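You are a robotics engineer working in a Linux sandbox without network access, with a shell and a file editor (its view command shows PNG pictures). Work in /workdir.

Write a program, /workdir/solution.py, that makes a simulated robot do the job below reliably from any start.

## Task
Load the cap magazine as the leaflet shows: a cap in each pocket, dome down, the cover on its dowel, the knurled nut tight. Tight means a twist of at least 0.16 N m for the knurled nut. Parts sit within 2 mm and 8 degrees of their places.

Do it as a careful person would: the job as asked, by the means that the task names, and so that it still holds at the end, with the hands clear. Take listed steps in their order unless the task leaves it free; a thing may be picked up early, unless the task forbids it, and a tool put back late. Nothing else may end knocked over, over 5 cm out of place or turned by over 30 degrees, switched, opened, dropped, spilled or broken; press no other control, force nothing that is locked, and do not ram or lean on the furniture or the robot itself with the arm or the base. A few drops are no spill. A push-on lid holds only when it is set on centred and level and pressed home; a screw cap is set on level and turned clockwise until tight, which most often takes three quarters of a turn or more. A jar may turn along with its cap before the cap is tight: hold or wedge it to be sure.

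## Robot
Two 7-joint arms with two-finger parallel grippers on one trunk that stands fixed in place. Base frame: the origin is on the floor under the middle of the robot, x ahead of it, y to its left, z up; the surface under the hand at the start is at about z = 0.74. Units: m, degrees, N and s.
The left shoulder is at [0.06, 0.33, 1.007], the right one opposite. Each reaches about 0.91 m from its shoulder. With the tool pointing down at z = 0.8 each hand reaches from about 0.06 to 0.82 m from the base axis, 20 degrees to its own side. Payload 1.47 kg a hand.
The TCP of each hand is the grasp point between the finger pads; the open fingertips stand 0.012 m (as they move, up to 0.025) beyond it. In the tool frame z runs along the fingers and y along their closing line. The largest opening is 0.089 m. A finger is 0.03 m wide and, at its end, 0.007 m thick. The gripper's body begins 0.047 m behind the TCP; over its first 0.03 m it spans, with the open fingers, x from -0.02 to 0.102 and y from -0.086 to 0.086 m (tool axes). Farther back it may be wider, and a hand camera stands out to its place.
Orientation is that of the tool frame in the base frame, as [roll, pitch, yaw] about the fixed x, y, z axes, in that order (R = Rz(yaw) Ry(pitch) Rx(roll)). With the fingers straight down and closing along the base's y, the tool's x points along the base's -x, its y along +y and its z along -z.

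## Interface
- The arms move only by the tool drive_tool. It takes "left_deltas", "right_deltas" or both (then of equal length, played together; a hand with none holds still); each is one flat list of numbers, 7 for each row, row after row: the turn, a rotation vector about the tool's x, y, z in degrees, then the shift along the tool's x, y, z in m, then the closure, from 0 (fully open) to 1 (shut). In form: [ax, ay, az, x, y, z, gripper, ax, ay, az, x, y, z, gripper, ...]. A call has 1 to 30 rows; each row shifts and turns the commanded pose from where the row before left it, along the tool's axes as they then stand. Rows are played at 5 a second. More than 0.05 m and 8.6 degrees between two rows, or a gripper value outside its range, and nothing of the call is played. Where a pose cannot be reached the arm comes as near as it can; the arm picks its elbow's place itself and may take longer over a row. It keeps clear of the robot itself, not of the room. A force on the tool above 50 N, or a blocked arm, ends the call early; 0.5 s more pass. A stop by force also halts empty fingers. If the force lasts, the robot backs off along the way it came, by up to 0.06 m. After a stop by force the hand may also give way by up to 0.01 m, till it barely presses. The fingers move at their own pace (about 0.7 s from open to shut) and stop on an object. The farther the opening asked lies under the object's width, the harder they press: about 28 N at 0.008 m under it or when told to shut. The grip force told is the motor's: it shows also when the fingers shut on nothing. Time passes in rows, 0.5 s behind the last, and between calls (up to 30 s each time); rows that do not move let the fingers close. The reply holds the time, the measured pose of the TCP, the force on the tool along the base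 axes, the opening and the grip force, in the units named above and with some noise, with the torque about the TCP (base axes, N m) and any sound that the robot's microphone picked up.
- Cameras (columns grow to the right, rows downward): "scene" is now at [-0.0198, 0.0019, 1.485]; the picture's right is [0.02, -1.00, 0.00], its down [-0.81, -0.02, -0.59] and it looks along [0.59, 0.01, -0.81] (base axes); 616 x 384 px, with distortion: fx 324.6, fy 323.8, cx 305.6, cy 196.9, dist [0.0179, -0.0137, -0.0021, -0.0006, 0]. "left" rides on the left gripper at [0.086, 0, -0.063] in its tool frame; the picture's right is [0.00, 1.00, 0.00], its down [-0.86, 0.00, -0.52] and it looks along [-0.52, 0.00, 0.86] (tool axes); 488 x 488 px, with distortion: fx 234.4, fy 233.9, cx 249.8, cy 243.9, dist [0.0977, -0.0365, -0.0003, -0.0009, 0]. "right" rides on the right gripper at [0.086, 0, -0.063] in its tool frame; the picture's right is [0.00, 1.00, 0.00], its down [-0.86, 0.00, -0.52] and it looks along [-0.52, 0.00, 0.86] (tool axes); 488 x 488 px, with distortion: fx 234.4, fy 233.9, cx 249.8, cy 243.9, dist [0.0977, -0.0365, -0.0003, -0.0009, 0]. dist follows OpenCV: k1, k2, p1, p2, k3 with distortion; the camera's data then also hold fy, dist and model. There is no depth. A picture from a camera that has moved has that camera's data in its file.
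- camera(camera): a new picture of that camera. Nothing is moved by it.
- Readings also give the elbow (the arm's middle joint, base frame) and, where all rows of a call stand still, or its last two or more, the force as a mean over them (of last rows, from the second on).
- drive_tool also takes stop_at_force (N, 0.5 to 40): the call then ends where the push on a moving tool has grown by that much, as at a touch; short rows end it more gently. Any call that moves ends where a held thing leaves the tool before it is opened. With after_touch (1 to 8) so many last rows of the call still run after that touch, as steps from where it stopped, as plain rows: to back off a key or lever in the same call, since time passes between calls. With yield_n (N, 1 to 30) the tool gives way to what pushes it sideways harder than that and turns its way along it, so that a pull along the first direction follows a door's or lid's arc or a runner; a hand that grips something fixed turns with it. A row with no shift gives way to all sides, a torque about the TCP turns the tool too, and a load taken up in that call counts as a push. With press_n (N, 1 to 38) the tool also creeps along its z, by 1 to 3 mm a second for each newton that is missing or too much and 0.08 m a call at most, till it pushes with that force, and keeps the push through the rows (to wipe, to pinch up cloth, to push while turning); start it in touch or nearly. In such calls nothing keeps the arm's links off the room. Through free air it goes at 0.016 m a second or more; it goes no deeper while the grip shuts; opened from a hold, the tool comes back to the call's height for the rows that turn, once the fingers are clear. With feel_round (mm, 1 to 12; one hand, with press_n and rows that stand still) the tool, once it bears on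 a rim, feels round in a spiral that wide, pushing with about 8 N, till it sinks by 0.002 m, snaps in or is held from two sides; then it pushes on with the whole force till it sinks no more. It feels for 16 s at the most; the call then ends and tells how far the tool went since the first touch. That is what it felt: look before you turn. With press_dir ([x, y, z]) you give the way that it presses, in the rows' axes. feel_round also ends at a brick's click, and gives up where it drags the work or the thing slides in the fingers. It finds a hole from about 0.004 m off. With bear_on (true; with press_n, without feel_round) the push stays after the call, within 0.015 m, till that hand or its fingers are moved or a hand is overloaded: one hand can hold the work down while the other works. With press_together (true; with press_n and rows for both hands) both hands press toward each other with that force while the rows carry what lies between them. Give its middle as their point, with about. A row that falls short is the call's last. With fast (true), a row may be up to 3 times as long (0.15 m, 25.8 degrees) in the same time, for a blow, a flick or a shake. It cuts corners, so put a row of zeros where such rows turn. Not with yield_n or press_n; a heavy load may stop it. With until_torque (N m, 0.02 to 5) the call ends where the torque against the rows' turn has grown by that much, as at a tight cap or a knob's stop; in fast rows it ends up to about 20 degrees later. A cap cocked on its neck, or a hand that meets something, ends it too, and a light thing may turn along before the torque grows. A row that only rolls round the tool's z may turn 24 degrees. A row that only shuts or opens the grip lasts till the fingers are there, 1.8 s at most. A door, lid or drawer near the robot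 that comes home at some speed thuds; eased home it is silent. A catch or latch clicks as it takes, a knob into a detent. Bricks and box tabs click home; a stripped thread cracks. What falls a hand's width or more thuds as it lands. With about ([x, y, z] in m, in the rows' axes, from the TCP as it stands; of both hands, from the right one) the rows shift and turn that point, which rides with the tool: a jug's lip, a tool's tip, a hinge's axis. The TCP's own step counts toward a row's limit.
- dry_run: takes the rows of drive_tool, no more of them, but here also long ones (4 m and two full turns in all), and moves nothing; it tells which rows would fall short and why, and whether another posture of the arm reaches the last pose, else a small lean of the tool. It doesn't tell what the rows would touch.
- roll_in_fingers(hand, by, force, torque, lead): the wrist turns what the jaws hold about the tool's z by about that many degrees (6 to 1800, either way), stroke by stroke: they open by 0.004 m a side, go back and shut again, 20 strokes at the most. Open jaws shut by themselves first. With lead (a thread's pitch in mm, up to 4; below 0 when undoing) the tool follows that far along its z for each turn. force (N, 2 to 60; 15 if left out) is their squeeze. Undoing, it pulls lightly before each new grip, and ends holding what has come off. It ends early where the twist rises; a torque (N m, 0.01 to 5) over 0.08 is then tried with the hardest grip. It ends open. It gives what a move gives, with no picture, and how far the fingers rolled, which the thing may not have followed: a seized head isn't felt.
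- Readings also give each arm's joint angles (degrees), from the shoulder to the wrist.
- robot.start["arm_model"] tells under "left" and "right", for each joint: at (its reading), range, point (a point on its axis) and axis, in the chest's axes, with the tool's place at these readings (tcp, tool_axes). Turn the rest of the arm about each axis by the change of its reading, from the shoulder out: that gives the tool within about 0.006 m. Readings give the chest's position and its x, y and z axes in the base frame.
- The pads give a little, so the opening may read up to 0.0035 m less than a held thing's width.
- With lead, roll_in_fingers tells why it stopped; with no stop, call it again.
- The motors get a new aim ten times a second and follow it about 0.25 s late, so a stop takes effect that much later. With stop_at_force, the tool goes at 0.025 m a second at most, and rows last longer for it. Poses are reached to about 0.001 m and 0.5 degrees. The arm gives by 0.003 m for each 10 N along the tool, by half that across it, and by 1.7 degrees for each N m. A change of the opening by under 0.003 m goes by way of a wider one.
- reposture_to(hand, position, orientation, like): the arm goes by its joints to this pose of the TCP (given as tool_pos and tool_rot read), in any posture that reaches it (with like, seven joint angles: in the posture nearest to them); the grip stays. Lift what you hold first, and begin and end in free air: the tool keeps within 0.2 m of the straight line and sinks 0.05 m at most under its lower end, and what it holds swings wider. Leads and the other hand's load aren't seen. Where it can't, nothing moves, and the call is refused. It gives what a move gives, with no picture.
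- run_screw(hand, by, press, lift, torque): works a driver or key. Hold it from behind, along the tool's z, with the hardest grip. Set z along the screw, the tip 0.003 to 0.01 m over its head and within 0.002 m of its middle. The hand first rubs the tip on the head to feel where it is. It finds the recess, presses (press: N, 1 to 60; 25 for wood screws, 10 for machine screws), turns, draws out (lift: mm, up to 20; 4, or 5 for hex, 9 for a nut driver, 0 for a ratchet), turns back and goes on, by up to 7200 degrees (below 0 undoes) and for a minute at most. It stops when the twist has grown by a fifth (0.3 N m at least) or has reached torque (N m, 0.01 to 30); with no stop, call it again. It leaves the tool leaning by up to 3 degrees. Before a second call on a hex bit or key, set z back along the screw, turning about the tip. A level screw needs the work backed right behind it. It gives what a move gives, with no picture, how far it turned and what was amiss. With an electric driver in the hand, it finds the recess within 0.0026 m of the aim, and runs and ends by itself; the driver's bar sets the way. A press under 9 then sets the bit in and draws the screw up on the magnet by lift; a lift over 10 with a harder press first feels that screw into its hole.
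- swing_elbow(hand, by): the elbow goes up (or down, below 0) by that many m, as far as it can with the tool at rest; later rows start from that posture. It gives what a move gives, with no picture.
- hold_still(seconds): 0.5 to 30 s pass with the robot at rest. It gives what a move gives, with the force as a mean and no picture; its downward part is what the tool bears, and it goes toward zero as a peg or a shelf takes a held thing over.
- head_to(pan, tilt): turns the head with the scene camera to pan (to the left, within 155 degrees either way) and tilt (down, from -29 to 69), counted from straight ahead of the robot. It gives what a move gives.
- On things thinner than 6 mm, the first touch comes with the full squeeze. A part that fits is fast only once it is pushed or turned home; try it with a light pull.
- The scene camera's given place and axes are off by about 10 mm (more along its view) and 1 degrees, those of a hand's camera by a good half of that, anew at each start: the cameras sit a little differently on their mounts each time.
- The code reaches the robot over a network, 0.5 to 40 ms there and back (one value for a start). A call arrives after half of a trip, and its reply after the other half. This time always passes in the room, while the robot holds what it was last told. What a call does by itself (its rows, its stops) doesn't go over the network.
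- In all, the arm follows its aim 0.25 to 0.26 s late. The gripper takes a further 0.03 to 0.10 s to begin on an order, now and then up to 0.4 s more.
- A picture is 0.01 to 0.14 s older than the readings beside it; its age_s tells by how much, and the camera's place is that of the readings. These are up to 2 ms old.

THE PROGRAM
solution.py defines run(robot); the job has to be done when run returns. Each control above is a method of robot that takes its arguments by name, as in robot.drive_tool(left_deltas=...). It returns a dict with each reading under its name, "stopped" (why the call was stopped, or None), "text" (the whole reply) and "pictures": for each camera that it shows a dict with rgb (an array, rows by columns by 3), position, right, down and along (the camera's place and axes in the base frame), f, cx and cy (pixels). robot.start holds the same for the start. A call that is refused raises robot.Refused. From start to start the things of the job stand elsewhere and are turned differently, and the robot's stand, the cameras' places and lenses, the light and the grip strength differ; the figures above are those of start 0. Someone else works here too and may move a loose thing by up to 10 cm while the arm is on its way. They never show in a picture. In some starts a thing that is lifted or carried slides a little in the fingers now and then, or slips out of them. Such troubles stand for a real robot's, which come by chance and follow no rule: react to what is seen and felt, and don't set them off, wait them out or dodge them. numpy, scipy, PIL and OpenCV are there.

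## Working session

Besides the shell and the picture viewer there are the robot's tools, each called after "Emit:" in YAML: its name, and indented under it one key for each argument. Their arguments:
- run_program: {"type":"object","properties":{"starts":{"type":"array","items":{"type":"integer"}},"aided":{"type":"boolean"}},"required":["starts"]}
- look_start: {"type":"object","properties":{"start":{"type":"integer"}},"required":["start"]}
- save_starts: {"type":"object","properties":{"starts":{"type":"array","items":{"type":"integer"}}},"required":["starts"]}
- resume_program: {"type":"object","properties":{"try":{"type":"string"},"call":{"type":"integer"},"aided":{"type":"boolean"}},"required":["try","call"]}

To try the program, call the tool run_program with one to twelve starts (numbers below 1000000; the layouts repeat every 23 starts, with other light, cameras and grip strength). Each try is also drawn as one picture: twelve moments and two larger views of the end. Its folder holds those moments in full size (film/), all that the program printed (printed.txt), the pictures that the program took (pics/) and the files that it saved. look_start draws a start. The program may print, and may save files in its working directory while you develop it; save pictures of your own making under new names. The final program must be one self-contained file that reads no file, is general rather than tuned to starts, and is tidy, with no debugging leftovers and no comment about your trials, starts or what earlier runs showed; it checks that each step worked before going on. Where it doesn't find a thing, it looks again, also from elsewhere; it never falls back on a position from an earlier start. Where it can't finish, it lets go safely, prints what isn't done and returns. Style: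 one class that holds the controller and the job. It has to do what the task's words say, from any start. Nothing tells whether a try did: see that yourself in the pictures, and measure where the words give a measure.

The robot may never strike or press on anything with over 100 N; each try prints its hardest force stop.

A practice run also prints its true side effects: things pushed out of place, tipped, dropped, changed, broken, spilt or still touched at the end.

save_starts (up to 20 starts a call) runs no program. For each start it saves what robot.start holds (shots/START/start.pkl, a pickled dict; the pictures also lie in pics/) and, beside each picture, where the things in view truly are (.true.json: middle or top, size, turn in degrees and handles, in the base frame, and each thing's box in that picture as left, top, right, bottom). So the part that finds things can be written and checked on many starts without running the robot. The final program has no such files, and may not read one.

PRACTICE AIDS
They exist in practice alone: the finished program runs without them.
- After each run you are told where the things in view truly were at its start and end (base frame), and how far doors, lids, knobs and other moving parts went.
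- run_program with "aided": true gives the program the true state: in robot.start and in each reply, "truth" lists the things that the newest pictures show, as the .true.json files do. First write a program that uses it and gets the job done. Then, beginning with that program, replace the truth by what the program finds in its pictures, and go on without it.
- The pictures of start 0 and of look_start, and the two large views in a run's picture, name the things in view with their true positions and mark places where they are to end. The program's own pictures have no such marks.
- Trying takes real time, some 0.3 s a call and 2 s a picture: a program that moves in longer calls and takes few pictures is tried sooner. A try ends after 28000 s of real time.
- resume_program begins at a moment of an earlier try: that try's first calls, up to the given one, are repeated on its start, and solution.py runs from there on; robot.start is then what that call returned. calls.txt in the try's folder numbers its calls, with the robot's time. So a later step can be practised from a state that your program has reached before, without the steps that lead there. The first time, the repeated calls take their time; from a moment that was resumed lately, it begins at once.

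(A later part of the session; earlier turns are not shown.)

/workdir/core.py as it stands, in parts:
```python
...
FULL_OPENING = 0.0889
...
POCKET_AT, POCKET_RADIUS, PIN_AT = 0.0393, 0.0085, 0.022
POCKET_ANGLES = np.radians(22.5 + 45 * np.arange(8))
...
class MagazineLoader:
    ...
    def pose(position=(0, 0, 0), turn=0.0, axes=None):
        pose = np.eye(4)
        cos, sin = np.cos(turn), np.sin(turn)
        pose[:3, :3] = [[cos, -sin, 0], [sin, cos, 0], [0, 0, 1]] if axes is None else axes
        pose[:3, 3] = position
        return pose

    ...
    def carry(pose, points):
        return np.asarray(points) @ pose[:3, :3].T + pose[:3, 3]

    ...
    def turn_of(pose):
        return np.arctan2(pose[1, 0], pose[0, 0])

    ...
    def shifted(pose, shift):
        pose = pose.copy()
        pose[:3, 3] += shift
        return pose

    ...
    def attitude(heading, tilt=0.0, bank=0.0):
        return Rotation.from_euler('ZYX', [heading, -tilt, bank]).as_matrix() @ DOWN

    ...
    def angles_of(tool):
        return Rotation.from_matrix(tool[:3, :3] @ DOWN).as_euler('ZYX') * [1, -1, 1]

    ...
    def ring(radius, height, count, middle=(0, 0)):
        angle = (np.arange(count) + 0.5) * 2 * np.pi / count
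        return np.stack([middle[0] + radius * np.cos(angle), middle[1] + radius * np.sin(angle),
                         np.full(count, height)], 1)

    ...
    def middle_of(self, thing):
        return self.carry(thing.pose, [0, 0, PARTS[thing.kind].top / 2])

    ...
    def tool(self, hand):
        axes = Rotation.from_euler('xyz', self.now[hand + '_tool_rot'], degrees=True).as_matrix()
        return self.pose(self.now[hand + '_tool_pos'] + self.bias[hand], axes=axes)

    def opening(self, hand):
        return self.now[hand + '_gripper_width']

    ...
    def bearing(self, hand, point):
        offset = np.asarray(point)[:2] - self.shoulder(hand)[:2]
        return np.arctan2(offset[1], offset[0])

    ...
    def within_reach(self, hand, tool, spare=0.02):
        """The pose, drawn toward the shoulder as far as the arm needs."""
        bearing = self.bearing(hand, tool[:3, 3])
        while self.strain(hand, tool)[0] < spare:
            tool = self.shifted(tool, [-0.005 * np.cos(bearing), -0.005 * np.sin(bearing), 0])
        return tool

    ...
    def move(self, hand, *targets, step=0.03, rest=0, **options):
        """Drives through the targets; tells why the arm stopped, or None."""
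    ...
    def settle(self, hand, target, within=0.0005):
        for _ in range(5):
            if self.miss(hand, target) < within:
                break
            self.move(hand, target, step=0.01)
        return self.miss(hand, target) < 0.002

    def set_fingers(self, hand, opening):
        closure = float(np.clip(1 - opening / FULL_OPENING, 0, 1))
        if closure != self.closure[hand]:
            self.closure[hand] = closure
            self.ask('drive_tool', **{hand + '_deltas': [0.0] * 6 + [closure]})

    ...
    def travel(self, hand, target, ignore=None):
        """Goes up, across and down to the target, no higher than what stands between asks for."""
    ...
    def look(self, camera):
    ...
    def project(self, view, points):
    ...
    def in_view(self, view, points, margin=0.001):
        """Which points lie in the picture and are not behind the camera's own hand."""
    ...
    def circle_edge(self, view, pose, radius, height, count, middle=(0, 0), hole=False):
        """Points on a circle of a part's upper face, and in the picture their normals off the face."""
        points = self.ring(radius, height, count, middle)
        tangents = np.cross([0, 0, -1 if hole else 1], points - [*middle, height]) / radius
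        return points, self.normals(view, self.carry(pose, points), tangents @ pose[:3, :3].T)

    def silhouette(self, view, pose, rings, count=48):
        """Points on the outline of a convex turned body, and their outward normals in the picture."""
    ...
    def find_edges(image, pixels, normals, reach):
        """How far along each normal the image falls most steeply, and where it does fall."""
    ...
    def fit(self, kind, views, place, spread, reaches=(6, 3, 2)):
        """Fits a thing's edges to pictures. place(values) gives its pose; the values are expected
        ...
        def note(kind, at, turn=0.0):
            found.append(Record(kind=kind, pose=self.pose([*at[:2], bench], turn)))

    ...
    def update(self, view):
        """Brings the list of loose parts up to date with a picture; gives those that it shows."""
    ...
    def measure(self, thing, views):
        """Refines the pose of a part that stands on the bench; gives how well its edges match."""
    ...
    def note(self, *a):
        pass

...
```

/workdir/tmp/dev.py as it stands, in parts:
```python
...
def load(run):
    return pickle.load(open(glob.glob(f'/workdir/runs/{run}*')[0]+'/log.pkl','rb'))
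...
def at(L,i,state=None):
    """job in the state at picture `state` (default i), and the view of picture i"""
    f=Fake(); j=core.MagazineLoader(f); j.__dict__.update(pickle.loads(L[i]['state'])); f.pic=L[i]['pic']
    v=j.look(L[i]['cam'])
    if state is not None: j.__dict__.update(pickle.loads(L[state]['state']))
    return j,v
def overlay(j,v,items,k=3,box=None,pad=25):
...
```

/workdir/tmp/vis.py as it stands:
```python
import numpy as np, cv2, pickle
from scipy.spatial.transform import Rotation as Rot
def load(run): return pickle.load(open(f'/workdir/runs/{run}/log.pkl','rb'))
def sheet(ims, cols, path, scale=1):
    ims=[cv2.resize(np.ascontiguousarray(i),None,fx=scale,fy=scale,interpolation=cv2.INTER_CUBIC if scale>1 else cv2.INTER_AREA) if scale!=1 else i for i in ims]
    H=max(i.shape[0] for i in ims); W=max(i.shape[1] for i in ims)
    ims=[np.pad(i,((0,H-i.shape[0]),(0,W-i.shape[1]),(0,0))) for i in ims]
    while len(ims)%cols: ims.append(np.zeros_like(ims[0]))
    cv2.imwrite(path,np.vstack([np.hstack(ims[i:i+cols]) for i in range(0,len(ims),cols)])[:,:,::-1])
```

View /workdir/tmp/o.png

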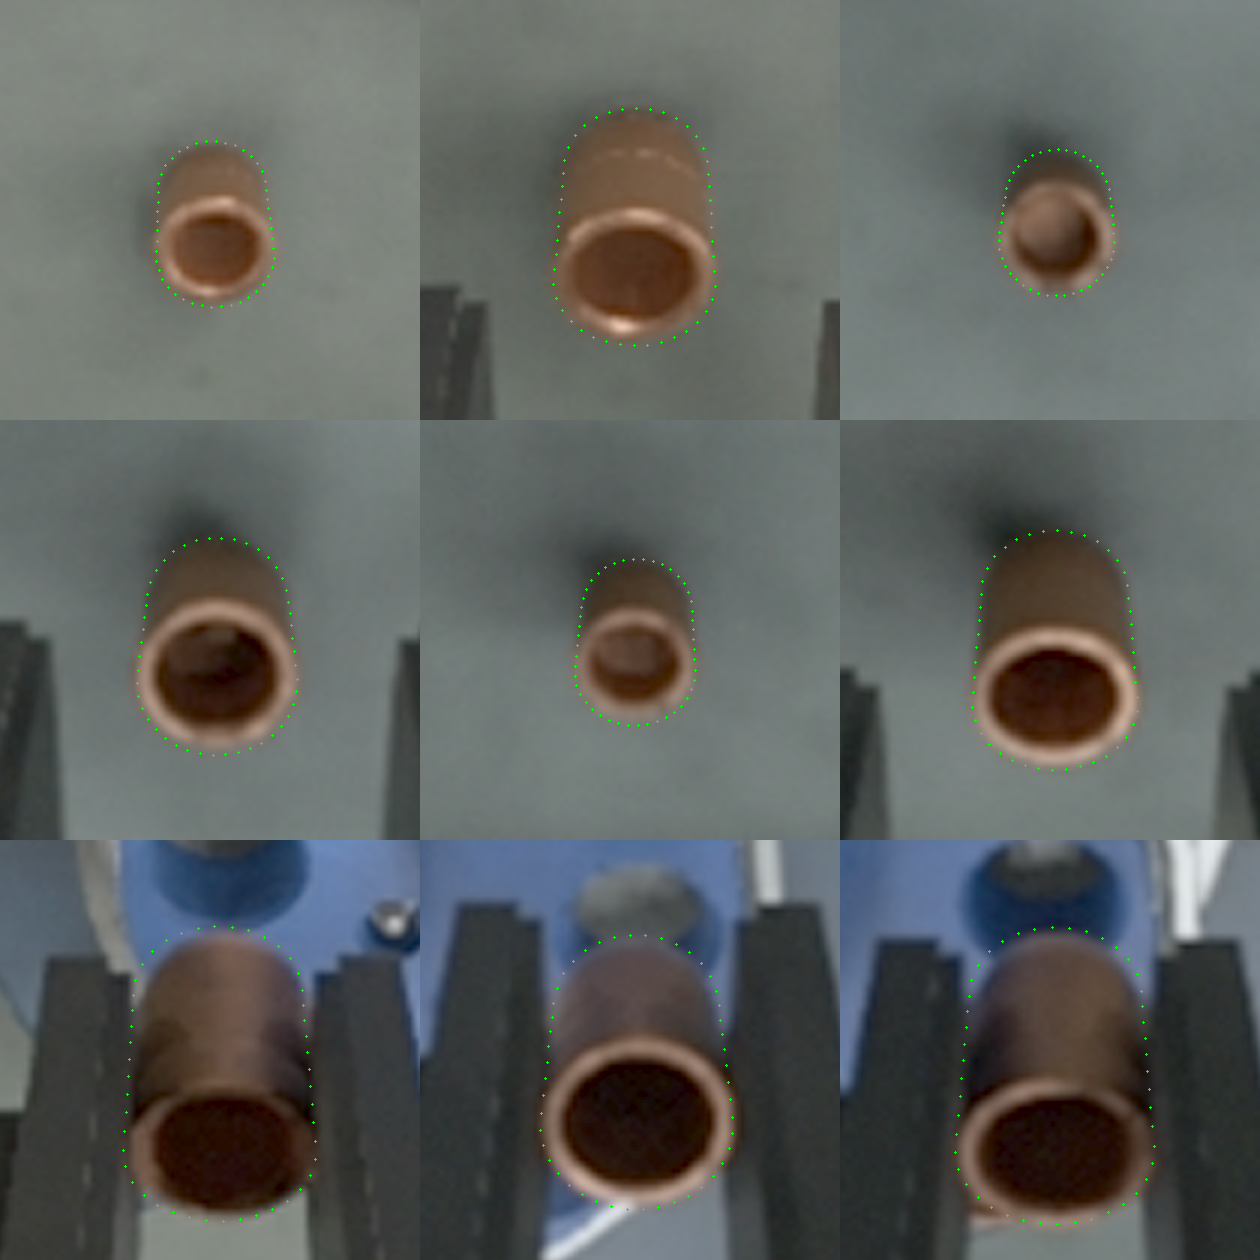

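```bash
cd /workdir/tmp && cat > a3.py <<'E'
from dev import *
L=load('008')
ims=[]
for i in (26,29,30,33,34,37):
    j,v=at(L,i)
    base=j.magazine[v.camera]@j.pose([0,0,core.DISH_FLOOR])
    place=lambda x: base@j.pose(x[:3],x[3])
    for sp in (0.0002,0.002):
        x,m=j.fit('rotor',[v],place,[.002,.002,sp,.03],(5,3,2))
        print(i,v.camera,x[:3]*1000,np.degrees(x[3]).round(2),round(m,2), np.degrees(j.angles_of(v.tool)).round())
    pm=lambda x: j.magazine[v.camera]@j.pose(x[:3],x[3])
    x,m=j.fit('magazine',[v],pm,[.002,.002,.002,.03],(5,3,2)); print('    mag',x[:3]*1000,np.degrees(x[3]).round(2),round(m,2))
    ims.append(overlay(j,v,[('rotor',base)],k=4,pad=10))
ims=[np.clip((im/255.)**.7*255,0,255).astype(np.uint8) for im in ims]
sheet(ims,3,'/workdir/tmp/o.png',.8)
E
python a3.py; cat ../runs/008_start0/printed.txt | cut -c1-400
```

```text
26 left [ 0.058  0.056 -0.407] -0.67 0.95 [-50.   1.   0.]
26 left [-0.038  0.184 -0.74 ] -0.67 0.96 [-50.   1.   0.]
    mag [-0.218  0.175  0.055] 0.03 0.88
29 left [ 0.053 -0.184 -0.425] -0.73 0.68 [-22.  -0.  -0.]
29 left [-0.177 -0.278 -0.891] -0.8 0.7 [-22.  -0.  -0.]
    mag [-0.447 -0.256  0.069] 0.02 0.85
30 left [ 0.099 -0.378 -0.522] -1.02 0.74 [-23.  -0.   0.]
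30 left [-0.159 -0.423 -0.995] -1.06 0.79 [-23.  -0.   0.]
    mag [-0.047 -0.33   0.113] 0.02 0.92
33 right [ 0.384 -0.417 -0.222] -0.82 0.69 [23. 12. -1.]
33 right [ 0.231 -0.299 -0.577] -0.8 0.7 [23. 12. -1.]
    mag [-0.15  -0.135  0.091] -0.02 0.94
34 right [ 0.083 -0.024 -0.21 ] 0.46 0.77 [23. 12. -0.]
34 right [-0.004  0.031 -0.5  ] 0.56 0.77 [23. 12. -0.]
    mag [-0.408 -0.143  0.272] 0.01 0.95
37 right [ 0.406 -0.001 -0.08 ] 0.64 0.53 [58.  0. -0.]
37 right [ 0.214  0.046 -0.323] 0.44 0.52 [58.  0. -0.]
    mag [-0.231 -0.27   0.325] -0.02 0.94
Not done: put failed
real 260 pics 38
```

View /workdir/tmp/o.png

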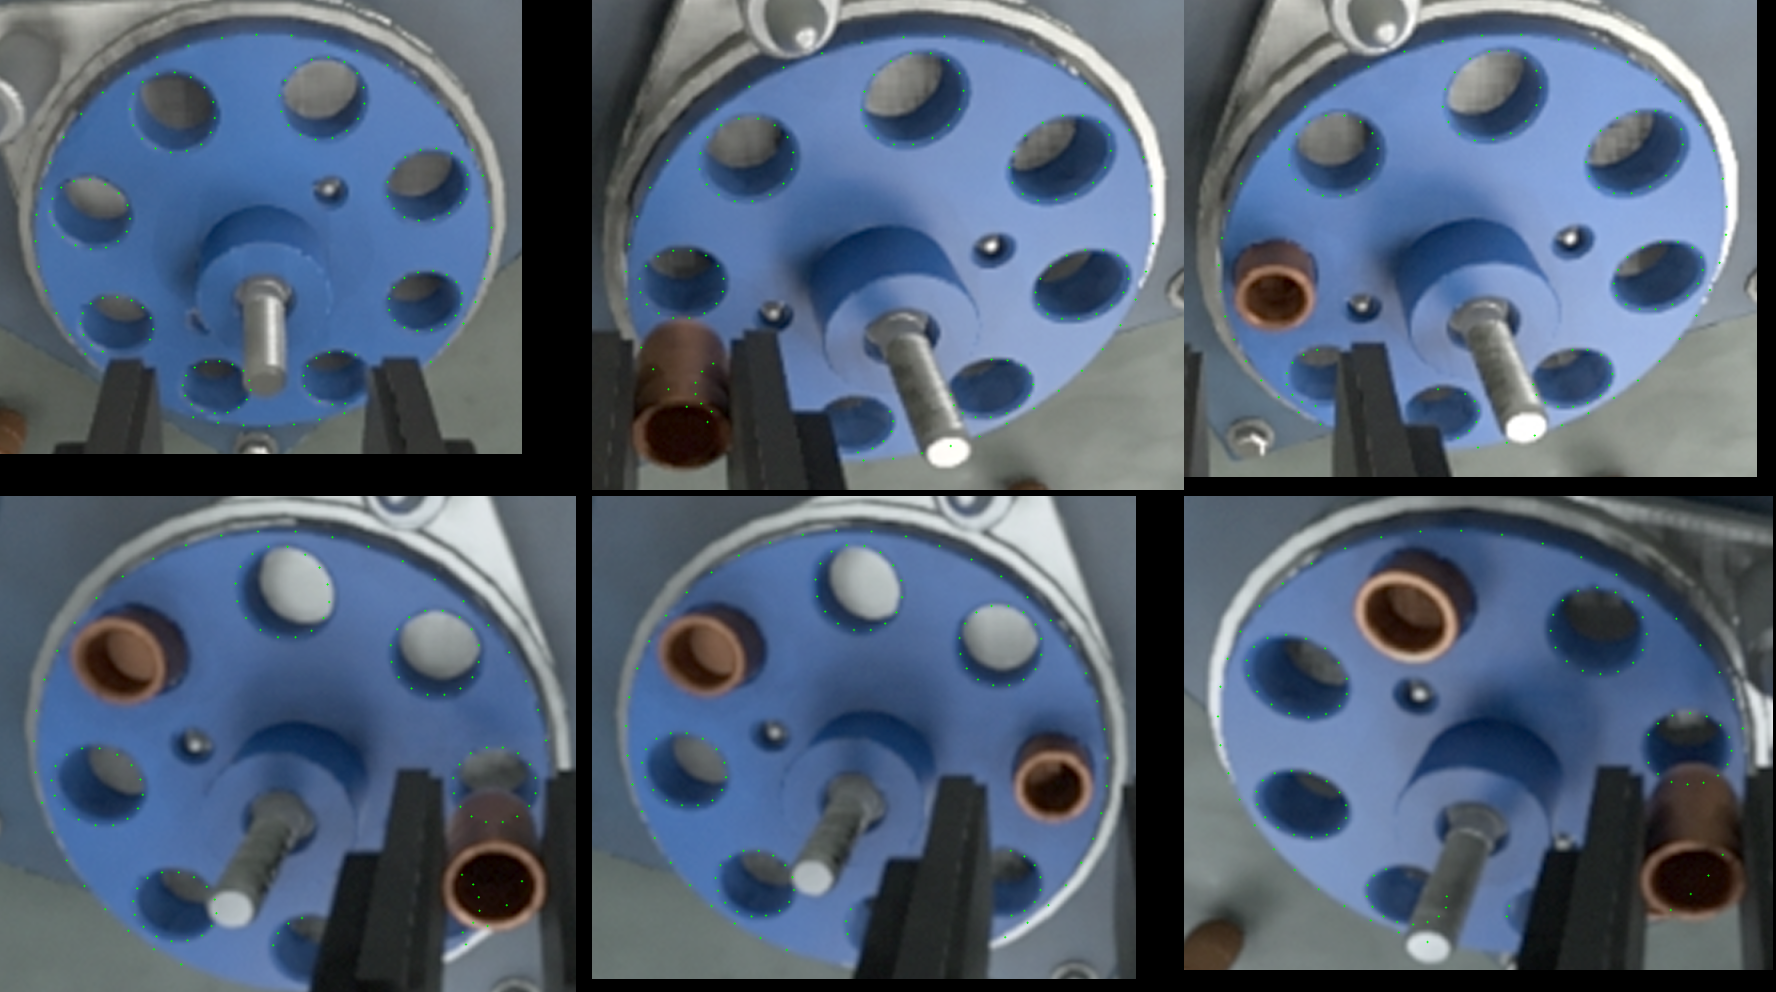

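```bash
cd /workdir && cat > tmp/mkres.py <<'E'
"""usage: mkres.py RUN PIC body.py -> writes solution.py that resumes at that picture's state; prints the call number"""
import sys, pickle, base64, glob, zlib
run, pic, body = sys.argv[1], int(sys.argv[2]), open(sys.argv[3]).read()
d = glob.glob(f'/workdir/runs/{run}*')[0]
L = pickle.load(open(d + '/log.pkl', 'rb'))
cams = [l.split()[0] for l in open(d + '/calls.txt') if l.split() and l.split()[-1] == 'camera']
cams = cams[len(cams) - len(L):]
state = pickle.loads(L[pic]['state']); state.pop('now'); state.pop('t0', None); state['calls'] = int(cams[pic])
src = open('/workdir/core.py').read() + open('/workdir/tail.py').read()
src += '\n\nimport base64, zlib\nSTATE = %r\n' % base64.b64encode(zlib.compress(pickle.dumps(state))).decode()
src += 'def resume(job):\n    job.__dict__.update(pickle.loads(zlib.decompress(base64.b64decode(STATE))))\n    self = job\n'
src += ''.join('    ' + l + '\n' for l in body.splitlines())
src += 'Dev.run = resume\n'
open('/workdir/solution.py', 'w').write(src)
print('try', d.split('/')[-1], 'call', cams[pic])
E
cat > tmp/body.py <<'E'
hand='right'
held=self.held[hand]
rotor=self.magazine[hand]@self.rotor
a=POCKET_ANGLES[7]
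cur=self.tool(hand)@held.in_tool
seat=cur.copy(); seat[:3,:3]=self.pose(turn=self.turn_of(cur))[:3,:3]
seat[:3,3]=self.carry(rotor,[POCKET_AT*np.cos(a),POCKET_AT*np.sin(a),0])
to=np.linalg.inv(held.in_tool)
self.settle(hand,self.shifted(seat,[0,0,.017])@to,.0004)
for h in (16,14,12,11,10,9,8,7,6,5,4,3,2,1,0):
    s=self.move(hand,self.shifted(seat,[0,0,h/1000])@to,step=.003,rest=4)
    f=np.array(self.now[hand+'_wrist_force'])
    self.note(h,s,((self.tool(hand)@held.in_tool-seat)[:3,3]*1000).round(2),f,self.now[hand+'_torque'],self.opening(hand))
    if h in (10,6,3): self.look(hand)
    if np.linalg.norm(f)>22: break
self.look(hand); self.look('scene')
E
python tmp/mkres.py 008 37 tmp/body.py
```

```text
try 008_start0 call 146
```

Emit:
resume_program:
  try: "008_start0"
  call: 146

```text
start 0: the program ran to its end; ended at 216 s after 24 calls; force stops 0; side effects: mag rotor is still touched; mag cap is still touched; picture: runs/009_start0/film.png
truly, at the start (base frame, m): blue rotor middle [0.369, 0.114, 0.755], turned -70.0 degrees; clear cover middle [0.525, 0.392, 0.748], turned -71.0 degrees; domed copper cap middle [0.346, -0.231, 0.751], turned 30.0 degrees; domed copper cap middle [0.613, -0.398, 0.751], turned 72.0 degrees; domed copper cap middle [0.422, -0.237, 0.751], turned -102.0 degrees; domed copper cap middle [0.724, -0.133, 0.751], turned 107.0 degrees; domed copper cap middle [0.582, 0.125, 0.751], turned 38.0 degrees; domed copper cap middle [0.438, -0.023, 0.751], turned 162.0 degrees; domed copper cap middle [0.66, -0.267, 0.751], turned -2.0 degrees; domed copper cap middle [0.393, -0.134, 0.751], turned -1.0 degrees; knurled nut middle [0.756, 0.016, 0.749], turned -54.0 degrees
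truly, at the end (base frame, m): blue rotor middle [0.575, 0.0, 0.789], turned -89.0 degrees; clear cover middle [0.525, 0.392, 0.748], turned -71.0 degrees; domed copper cap middle [0.346, -0.231, 0.751], turned 30.0 degrees; domed copper cap middle [0.613, -0.398, 0.751], turned 72.0 degrees; domed copper cap middle [0.422, -0.237, 0.751], turned -102.0 degrees; domed copper cap middle [0.59, -0.035, 0.785], turned 116.0 degrees; domed copper cap middle [0.59, 0.037, 0.785], turned 87.0 degrees; domed copper cap middle [0.438, -0.023, 0.751], turned 162.0 degrees; domed copper cap middle [0.612, -0.014, 0.788], turned 56.0 degrees; domed copper cap middle [0.393, -0.134, 0.751], turned -1.0 degrees; knurled nut middle [0.756, 0.016, 0.749], turned -54.0 degrees; leaflet middle [0.921, 0.024, 0.873], turned -91.0 degrees
real 65 pics 5
```

```bash
cd /workdir && cat runs/009*/notes.txt; cd tmp; python - <<'E'
from dev import *
L=load('009')
ims=[l['pic']['rgb'][180:380,150:350] for l in L[:4]]
ims=[np.clip((im/255.)**.6*255,0,255).astype(np.uint8) for im in ims]
sheet(ims,2,'/workdir/tmp/o.png',3.5)
E
```

```text
151 0 194.8 16 None [ 0.19 -0.04 17.  ] [-0.8 -0.4  0.4] [0.02, 0.01, 0.01] 0.0161
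152 0 196.6 14 None [-1.11  0.06 13.4 ] [0.  0.8 0.1] [-0.02, 0.03, 0.02] 0.0161
153 0 198.1 12 None [-0.63  0.32 12.5 ] [-0.4 -0.1 -0.6] [-0.02, -0.01, 0.02] 0.0161
154 0 199.6 11 None [ 0.82 -0.49 10.8 ] [-1.  -0.2  0.8] [-0.02, -0.02, 0.03] 0.0161
155 0 201.1 10 None [-0.28  0.61  9.6 ] [ 0.  -0.1  0.4] [0.0, 0.04, -0.02] 0.0161
157 1 202.6 9 None [ 0.59 -0.44  8.6 ] [-0.3 -0.4 -0.4] [0.0, 0.0, 0.02] 0.0161
158 1 204.2 8 None [-0.01  0.16  8.2 ] [-0.4  0.1 -0.6] [-0.01, -0.01, -0.01] 0.0161
159 1 205.7 7 None [-0.44  0.49  7.  ] [-0.5  0.  -0.6] [-0.04, 0.05, -0.04] 0.0161
160 1 207.2 6 None [-0.14 -0.22  6.5 ] [-1.6 -1.6  0.4] [-0.04, 0.03, 0.03] 0.0161
162 2 208.7 5 None [-0.84 -0.36  5.35] [-4.5 -2.   2.7] [-0.07, 0.1, 0.01] 0.0161
163 2 210.2 4 None [-0.75 -0.36  2.95] [-3.4 -1.1  0.6] [-0.05, 0.12, 0.03] 0.0161
164 2 211.7 3 None [-0.63 -0.35  2.85] [-5.3 -2.1  0.1] [-0.02, 0.17, 0.02] 0.0161
166 3 213.3 2 None [-0.36 -0.21  1.3 ] [-6.8 -3.3  1.8] [-0.11, 0.17, 0.0] 0.0161
167 3 214.8 1 None [-0.32 -0.34  1.3 ] [-6.3 -4.   1.6] [-0.09, 0.22, 0.03] 0.0161
168 3 216.3 0 None [-0.31 -0.26  1.2 ] [-9.7 -5.3  5. ] [-0.17, 0.35, -0.03] 0.0161
```

View /workdir/tmp/o.png

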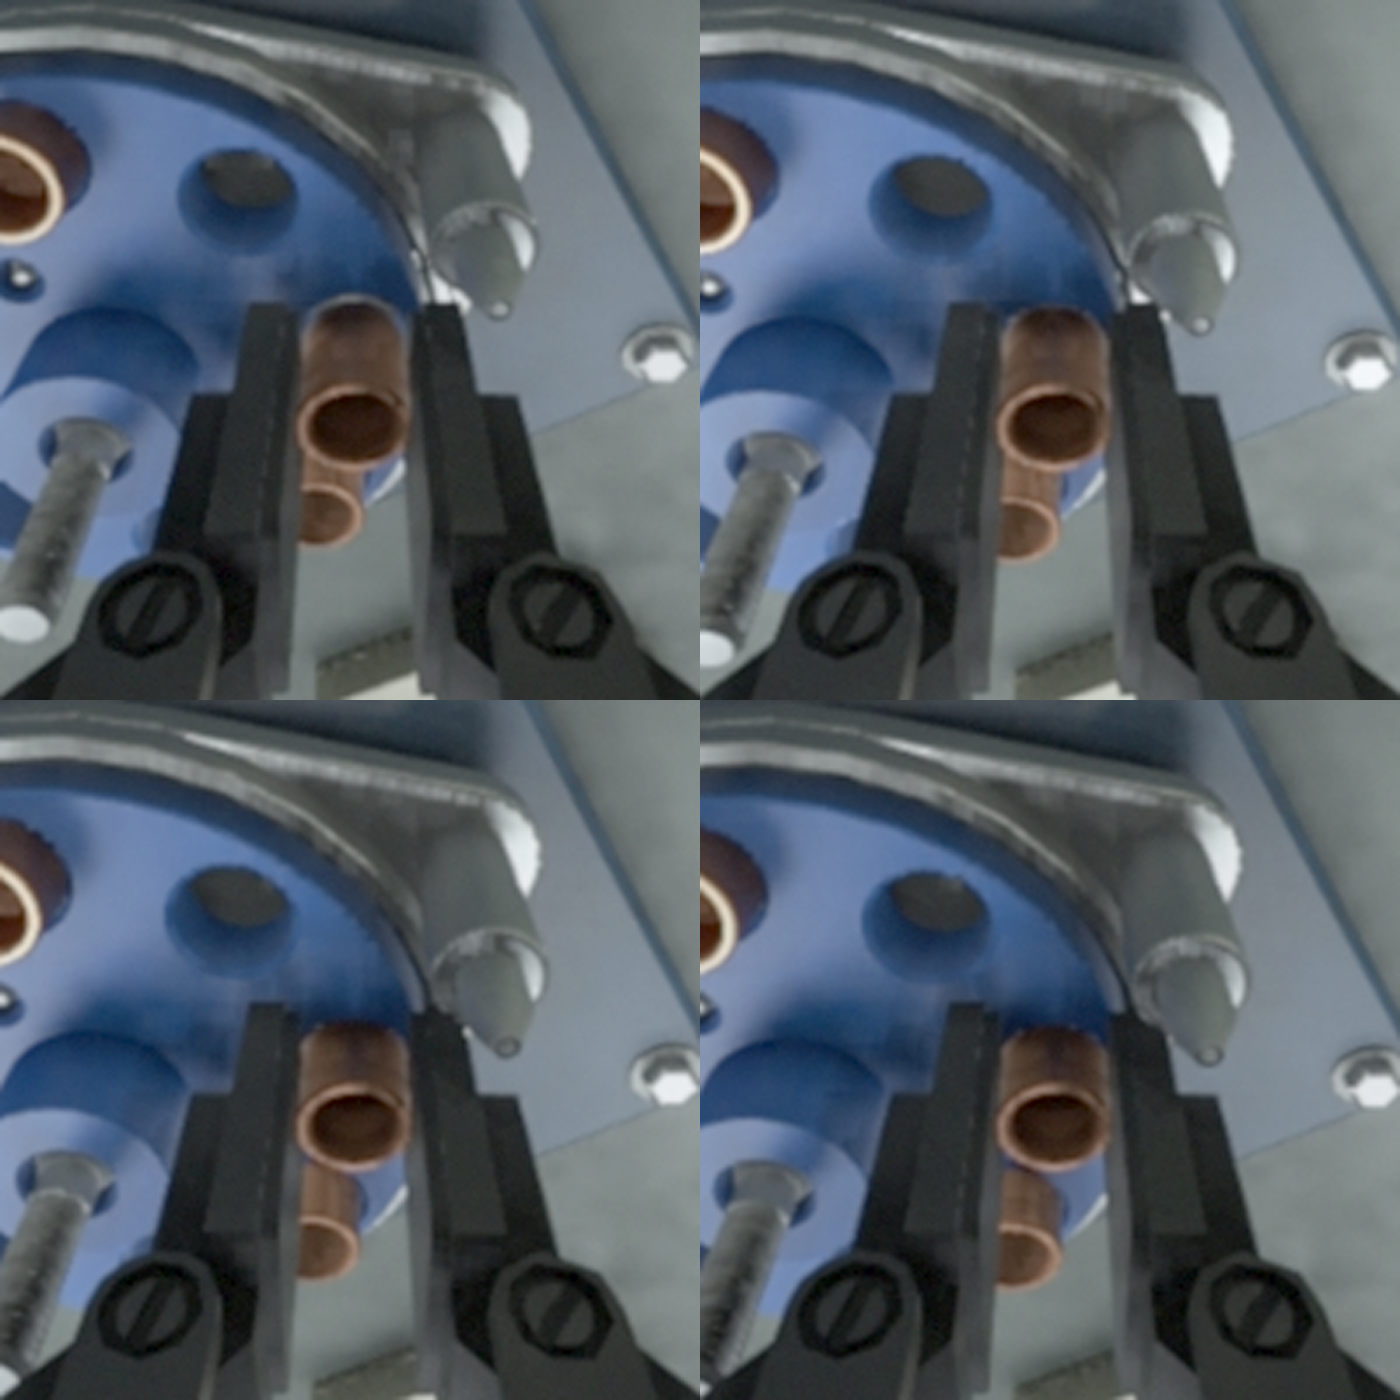

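```bash
cd /workdir && cat > tmp/body.py <<'E'
def around(hand,kind,near,poses):
    thing=min([t for t in self.things if t.kind==kind],key=lambda t:np.linalg.norm(t.pose[:2,3]-near))
    self.set_fingers(hand,FULL_OPENING)
    for roll,tilt,back,up in poses:
        h=self.bearing(hand,thing.pose[:3,3])+np.radians(roll)
        axes=self.attitude(h,np.radians(tilt))
        tool=self.pose(thing.pose[:3,3]+[0,0,up]-back*np.array([np.cos(h),np.sin(h),0]),axes=axes)
        ok=self.travel(hand,self.within_reach(hand,tool))
        v=self.look(hand)
        if roll==poses[0][0] and tilt==0: self.update(v)
        self.note(kind,roll,tilt,ok)
        self.measure(thing,[v])
around('left','cover',(.52,.39),[(0,0,0,.07),(120,0,0,.06),(-120,0,0,.06),(0,25,0,.06),(60,0,0,.06)])
around('right','cap',(.42,-.24),[(0,0,0,.06),(120,0,0,.06),(-120,0,0,.06),(0,25,0,.06),(0,-30,0,.045),(0,-30,-.02,.045),(0,0,0,.035)])
around('right','nut',(.76,.01),[(0,25,0,.06),(45,15,0,.06),(-45,15,0,.06)])
E
python tmp/mkres.py 008 23 tmp/body.py
```

```text
try 008_start0 call 51
```

Emit:
resume_program:
  try: "008_start0"
  call: 51

```text
start 0: the program ran to its end; ended at 155 s after 34 calls; force stops 0; side effects: none; picture: runs/010_start0/film.png
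truly, at the start (base frame, m): blue rotor middle [0.369, 0.114, 0.755], turned -70.0 degrees; clear cover middle [0.525, 0.392, 0.748], turned -71.0 degrees; domed copper cap middle [0.346, -0.231, 0.751], turned 30.0 degrees; domed copper cap middle [0.613, -0.398, 0.751], turned 72.0 degrees; domed copper cap middle [0.422, -0.237, 0.751], turned -102.0 degrees; domed copper cap middle [0.724, -0.133, 0.751], turned 107.0 degrees; domed copper cap middle [0.582, 0.125, 0.751], turned 38.0 degrees; domed copper cap middle [0.438, -0.023, 0.751], turned 162.0 degrees; domed copper cap middle [0.66, -0.267, 0.751], turned -2.0 degrees; domed copper cap middle [0.393, -0.134, 0.751], turned -1.0 degrees; knurled nut middle [0.756, 0.016, 0.749], turned -54.0 degrees
truly, at the end (base frame, m): blue rotor middle [0.369, 0.114, 0.755], turned -70.0 degrees; clear cover middle [0.525, 0.392, 0.748], turned -71.0 degrees; domed copper cap middle [0.346, -0.231, 0.751], turned 30.0 degrees; domed copper cap middle [0.422, -0.237, 0.751], turned -102.0 degrees; domed copper cap middle [0.724, -0.133, 0.751], turned 107.0 degrees; domed copper cap middle [0.582, 0.125, 0.751], turned 38.0 degrees; domed copper cap middle [0.438, -0.023, 0.751], turned 162.0 degrees; domed copper cap middle [0.66, -0.267, 0.751], turned -2.0 degrees; domed copper cap middle [0.393, -0.134, 0.751], turned -1.0 degrees; knurled nut middle [0.756, 0.016, 0.749], turned -54.0 degrees; leaflet middle [0.921, 0.024, 0.873], turned -91.0 degrees
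real 73 pics 15
```

```bash
cd /workdir && cat runs/010*/notes.txt; cd tmp; cat > a4.py <<'E'
from dev import *
L=load('010')
ims=[]
for i in range(15):
    j,v=at(L,i)
    kind,t0=('cover',(.517,.391)) if i<5 else ('cap',(.422,-.237)) if i<12 else ('nut',(.756,.016))
    th=min([t for t in j.things if t.kind==kind],key=lambda t:np.linalg.norm(t.pose[:2,3]-t0))
    m=j.measure(th,[v])
    if kind=='cover': continue
    uv=j.project(v,j.middle_of(th))[0].astype(int); r=40 if kind=='cap' else 50
    box=[uv[0]-r,uv[1]-r,uv[0]+r,uv[1]+r]
    ims.append(overlay(j,v,[(kind,th.pose)],k=5 if kind=='cap' else 4,box=box))
ims=[np.clip((im/255.)**.6*255,0,255).astype(np.uint8) for im in ims]
sheet(ims,4,'/workdir/tmp/o.png',1)
E
python a4.py
```

```text
53 1 90.4 cover 0 0 True
53 1 90.4 measure cover 1 [514.7 389.1 740.4] 19.1 0.8
55 2 95.0 cover 120 0 True
55 2 95.0 measure cover 1 [515.5 388.5 740.3] 19.1 0.84
58 3 103.2 cover -120 0 True
58 3 103.2 measure cover 1 [514.8 390.1 740.2] 19.1 0.85
60 4 107.8 cover 0 25 True
60 4 107.8 measure cover 1 [514.5 389.1 740.5] 19.2 0.7
62 5 110.8 cover 60 0 True
62 5 110.8 measure cover 1 [514.5 388.8 740.5] 18.8 0.81
66 6 119.1 cap 0 0 True
66 6 119.1 measure cap 1 [ 420.3 -237.9  739.4] 2.4 0.85
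68 7 123.7 cap 120 0 True
68 7 123.7 measure cap 1 [ 423.5 -239.   739.4] 6.0 0.92
71 8 132.0 cap -120 0 True
71 8 132.0 measure cap 1 [ 422.3 -235.8  739.3] 3.2 0.94
73 9 136.6 cap 0 25 True
73 9 136.6 measure cap 1 [ 420.6 -238.2  739.3] -0.6 0.81
75 10 140.7 cap 0 -30 True
75 10 140.7 measure cap 1 [ 416.7 -239.   739.1] 3.1 0.85
77 11 142.1 cap 0 -30 True
77 11 142.1 measure cap 1 [ 416.3 -238.9  739. ] 2.0 0.98
79 12 144.2 cap 0 0 True
79 12 144.2 measure cap 1 [ 419.8 -238.3  739.4] 1.0 0.9
81 13 149.1 nut 0 25 True
81 13 149.1 measure nut 1 [755.5  15.3 740. ] -2.5 0.67
83 14 151.6 nut 45 15 True
83 14 151.6 measure nut 1 [755.9  15.4 740. ] -0.7 0.62
85 15 155.2 nut -45 15 True
85 15 155.2 measure nut 1 [755.7  15.7 739.9] 2.8 0.65
```

View /workdir/tmp/o.png

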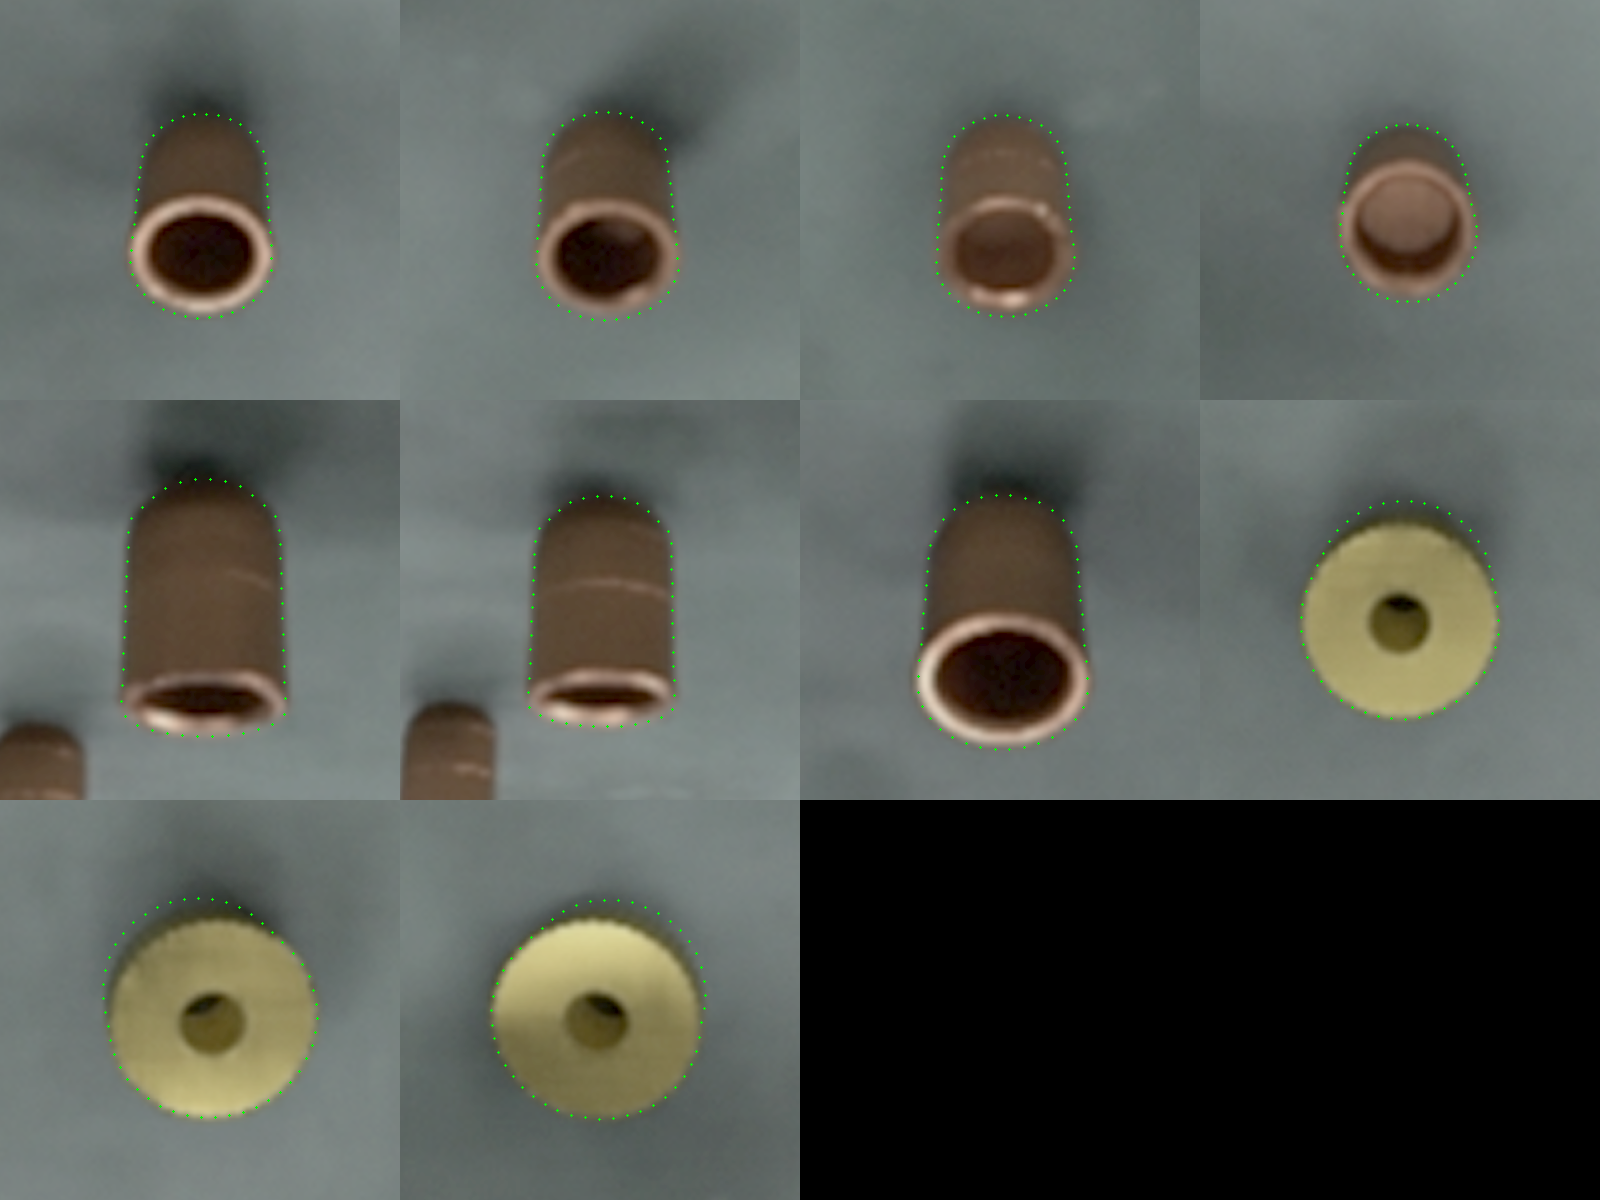

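```bash
cd /workdir/tmp; cat > a5.py <<'E'
from dev import *
from scipy.optimize import least_squares
L=load('010')
def dimfit(j,views,rings,x0,image='warm',reaches=(4,3,2,2)):
    x=np.array(x0,float)
    for reach in reaches:
        marks=[]
        for v in views:
            pose=j.pose([x[0]/1e3,x[1]/1e3,0]); R=np.array(rings(x))/1e3
            p,n=j.silhouette(v,pose,R,64); uv=j.project(v,j.carry(pose,p))
            off,f=j.find_edges(v.warm,uv,n,reach); f&=j.in_view(v,j.carry(pose,p))
            marks.append((v,n[f],(uv*n).sum(1)[f]+off[f]))
        def res(x):
            out=[]
            pose=j.pose([x[0]/1e3,x[1]/1e3,0]); R=np.array(rings(x))/1e3
            P=j.carry(pose,np.vstack([j.ring(r,h,96) for r,h in R]))
            for v,n,t in marks: out.append((j.project(v,P)@n.T).max(0)-t)
            return np.concatenate(out)
        r=least_squares(res,x,loss='soft_l1',f_scale=.3); x=r.x
    print(x.round(2),np.abs(r.fun).mean().round(2)); return x
j,_=at(L,11); V=[at(L,i)[1] for i in range(5,12)]
x=dimfit(j,V,lambda x:[(x[2],x[3]),(x[4],x[5]),(x[4],x[6])],[422,-237.6,5.5,741,8,744,764])
x=dimfit(j,V,lambda x:[(x[4],x[5]),(x[4],x[6])],[422,-237.6,5.5,741,8,744,764])
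j,_=at(L,4); V=[at(L,i)[1] for i in range(0,5)]
x=dimfit(j,V,lambda x:[(x[2],x[3]),(x[2],x[4])],[515,389.2,17,744,756])
j,_=at(L,14); V=[at(L,i)[1] for i in range(12,15)]
x=dimfit(j,V,lambda x:[(x[2],x[3]),(x[2],x[4])],[755.7,15.5,15,748,758])
# nut seen from the side in other pictures
L8=load('008'); ims=[]
for i,l in enumerate(L8):
    if l['cam']=='scene' or i<2: continue
    j,v=at(L8,i,state=23); j.mount_error=pickle.loads(L8[23]['state'])['mount_error']
    P=np.array([.756,.016,.749])
    if j.in_view(v,P)[0]:
        d=v.position-P; ang=np.degrees(np.arccos(d[2]/np.linalg.norm(d)))
        uv=j.project(v,P)[0].astype(int)
        if ang>35 and np.linalg.norm(d)<.3 and uv.min()>30 and uv.max()<458:
            print(i,ang.round(),np.linalg.norm(d).round(2))
            ims.append(overlay(j,v,[('nut',j.pose([.7557,.0155,.74]))],k=6,box=[uv[0]-30,uv[1]-30,uv[0]+30,uv[1]+30]))
ims=[np.clip((im/255.)**.6*255,0,255).astype(np.uint8) for im in ims]
sheet(ims,4,'/workdir/tmp/o.png',1)
E
python a5.py
```

```text
[ 421.82 -237.64    5.87  742.7     7.61  747.88  764.05] 0.41
[   421.81   -237.64 -93183.16 -36116.02      7.52    745.75    764.12] 0.46
[514.61 389.14  16.75 745.79 757.06] 0.28
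[755.84  15.51  14.72 758.35 758.57] 0.13
3 47.0 0.28
6 40.0 0.27
8 45.0 0.27
13 47.0 0.28
15 41.0 0.28
18 47.0 0.28
31 35.0 0.24
```

View /workdir/tmp/o.png

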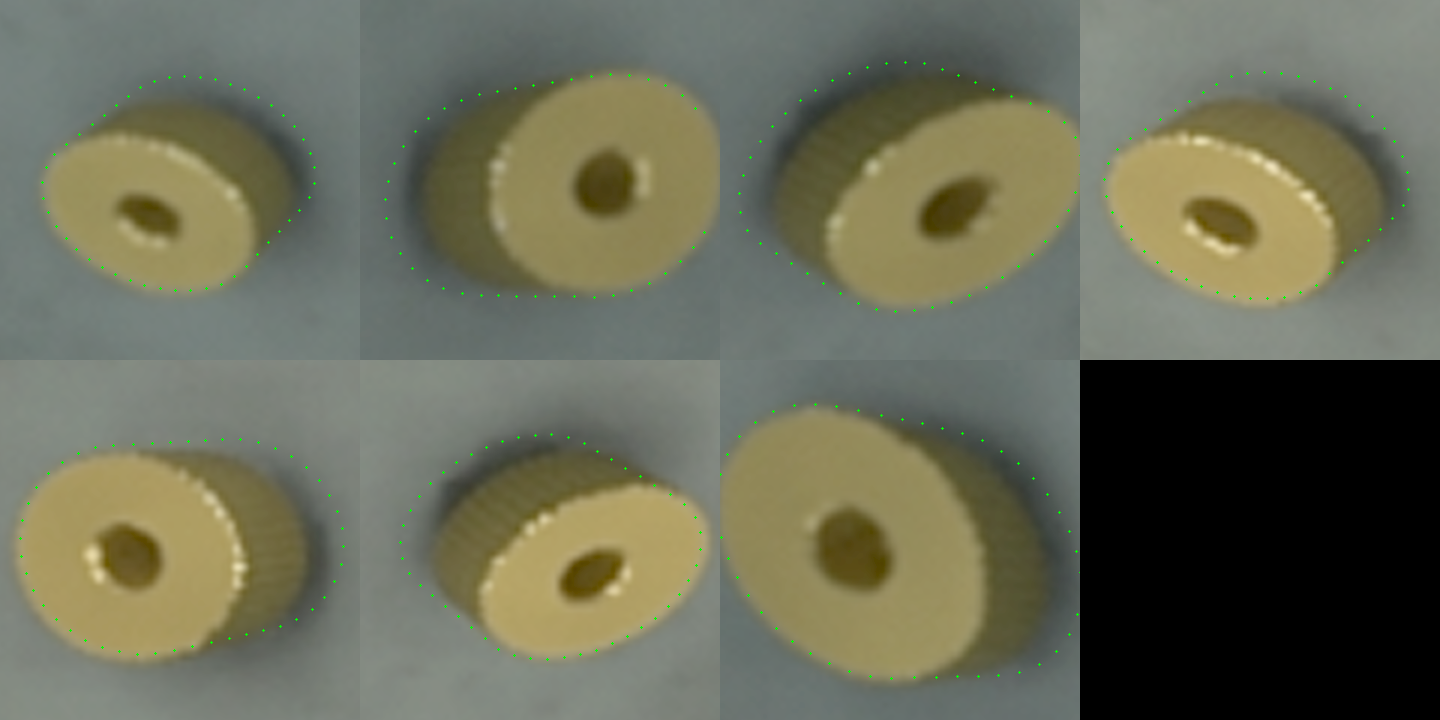

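```bash
cd /workdir/tmp; cat > a6.py <<'E'
from dev import *
from scipy.optimize import least_squares
L8=load('008'); L10=load('010')
st=pickle.loads(L8[23]['state'])
def views(L,idx,cam):
    out=[]
    for i in idx:
        if L[i]['cam']==cam: out.append(at(L,i)[1])
    return out
j,_=at(L8,23)
def circfit(V,x0,image,hole=False,far=.33,reaches=(3,2,2)):
    x=np.array(x0,float)
    V=[v for v in V if j.in_view(v,x[:3]/1e3)[0] and np.linalg.norm(v.position-x[:3]/1e3)<far]
    for reach in reaches:
        marks=[]
        for v in V:
            pose=j.pose(x[:3]/1e3); p,n=j.circle_edge(v,pose,x[3]/1e3,0,48,hole=hole)
            P=j.carry(pose,p); uv=j.project(v,P); off,f=j.find_edges(image(v),uv,n,reach); f&=j.in_view(v,P)
            marks.append((v,p[f]/x[3],n[f],(uv*n).sum(1)[f]+off[f]))
        res=lambda x:np.concatenate([(j.project(v,p*x[3]+x[:3]/1e3)*n).sum(1)-t for v,p,n,t in marks])
        r=least_squares(res,x,loss='cauchy',f_scale=.3); x=r.x
    return len(V),x.round(2),np.median(np.abs(r.fun)).round(2)
red=lambda v:v.colour[...,0]; warm=lambda v:v.warm; blue=lambda v:v.blue
for cam in ('right','left'):
    V=views(L8,range(1,25),cam)+views(L10,range(15),cam); z=j.magazine[cam][2,3]*1e3
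    print(cam,z)
    for nm,im in (('red',red),('warm',warm)):
        print(' nut',nm,circfit(V,[755.7,15.5,758.4,15],im),circfit(V,[755.7,15.5,758.4,4.5],im,True))
    print(' rotor',circfit(V,[368.6,114,755,50.5],blue))
    for c in ((422,-237.6),(582,125),(438,-23),(724,-133)):
        try: print(' cap',c,circfit(V,[*c,763.7,8],warm,far=.25),circfit(V,[*c,763.7,6.2],red,True,far=.25))
        except Exception as e: pass
V=views(L10,range(5),'left')
print(circfit(V,[514.6,389.1,757,17],warm),circfit(V,[514.6,389.1,757,17],red),circfit(V,[514.6,389.1,757,4.5],red,True))
ims=[v.rgb[130:400,120:390] for v in V]
sheet(ims,3,'/workdir/tmp/o.png',2.2)
E
python a6.py
```

```text
right 739.4213224379799
 nut red (9, array([755.76,  15.69, 758.38,  14.76]), np.float64(0.26)) (9, array([755.82,  15.67, 758.22,   4.36]), np.float64(0.33))
 nut warm (9, array([755.79,  15.66, 758.25,  14.83]), np.float64(0.24)) (9, array([755.67,  15.69, 758.38,   4.45]), np.float64(0.36))Traceback (most recent call last):
  File "/workdir/tmp/a6.py", line 29, in <module>
    print(' rotor',circfit(V,[368.6,114,755,50.5],blue))
                   ~~~~~~~^^^^^^^^^^^^^^^^^^^^^^^^^^^^^
  File "/workdir/tmp/a6.py", line 21, in circfit
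    r=least_squares(res,x,loss='cauchy',f_scale=.3); x=r.x
    return func(*args, **kwargs)
    vector_fun = VectorFunction(
        fun_wrapped,
    ...<6 lines>...
        workers=workers
    )
    self._update_fun()
    ~~~~~~~~~~~~~~~~^^
    self.f = self.fun_wrapped(xp_copy(self.x))
             ~~~~~~~~~~~~~~~~^^^^^^^^^^^^^^^^^
    return np.atleast_1d(self.fun(x))
                         ~~~~~~~~^^^
    return self.f(x, *self.args, **self.kwargs)
           ~~~~~~^^^^^^^^^^^^^^^^^^^^^^^^^^^^^^
  File "/workdir/tmp/a6.py", line 20, in <lambda>
    res=lambda x:np.concatenate([(j.project(v,p*x[3]+x[:3]/1e3)*n).sum(1)-t for v,p,n,t in marks])
                 ~~~~~~~~~~~~~~^^^^^^^^^^^^^^^^^^^^^^^^^^^^^^^^^^^^^^^^^^^^^^^^^^^^^^^^^^^^^^^^^^^
ValueError: need at least one array to concatenate
```

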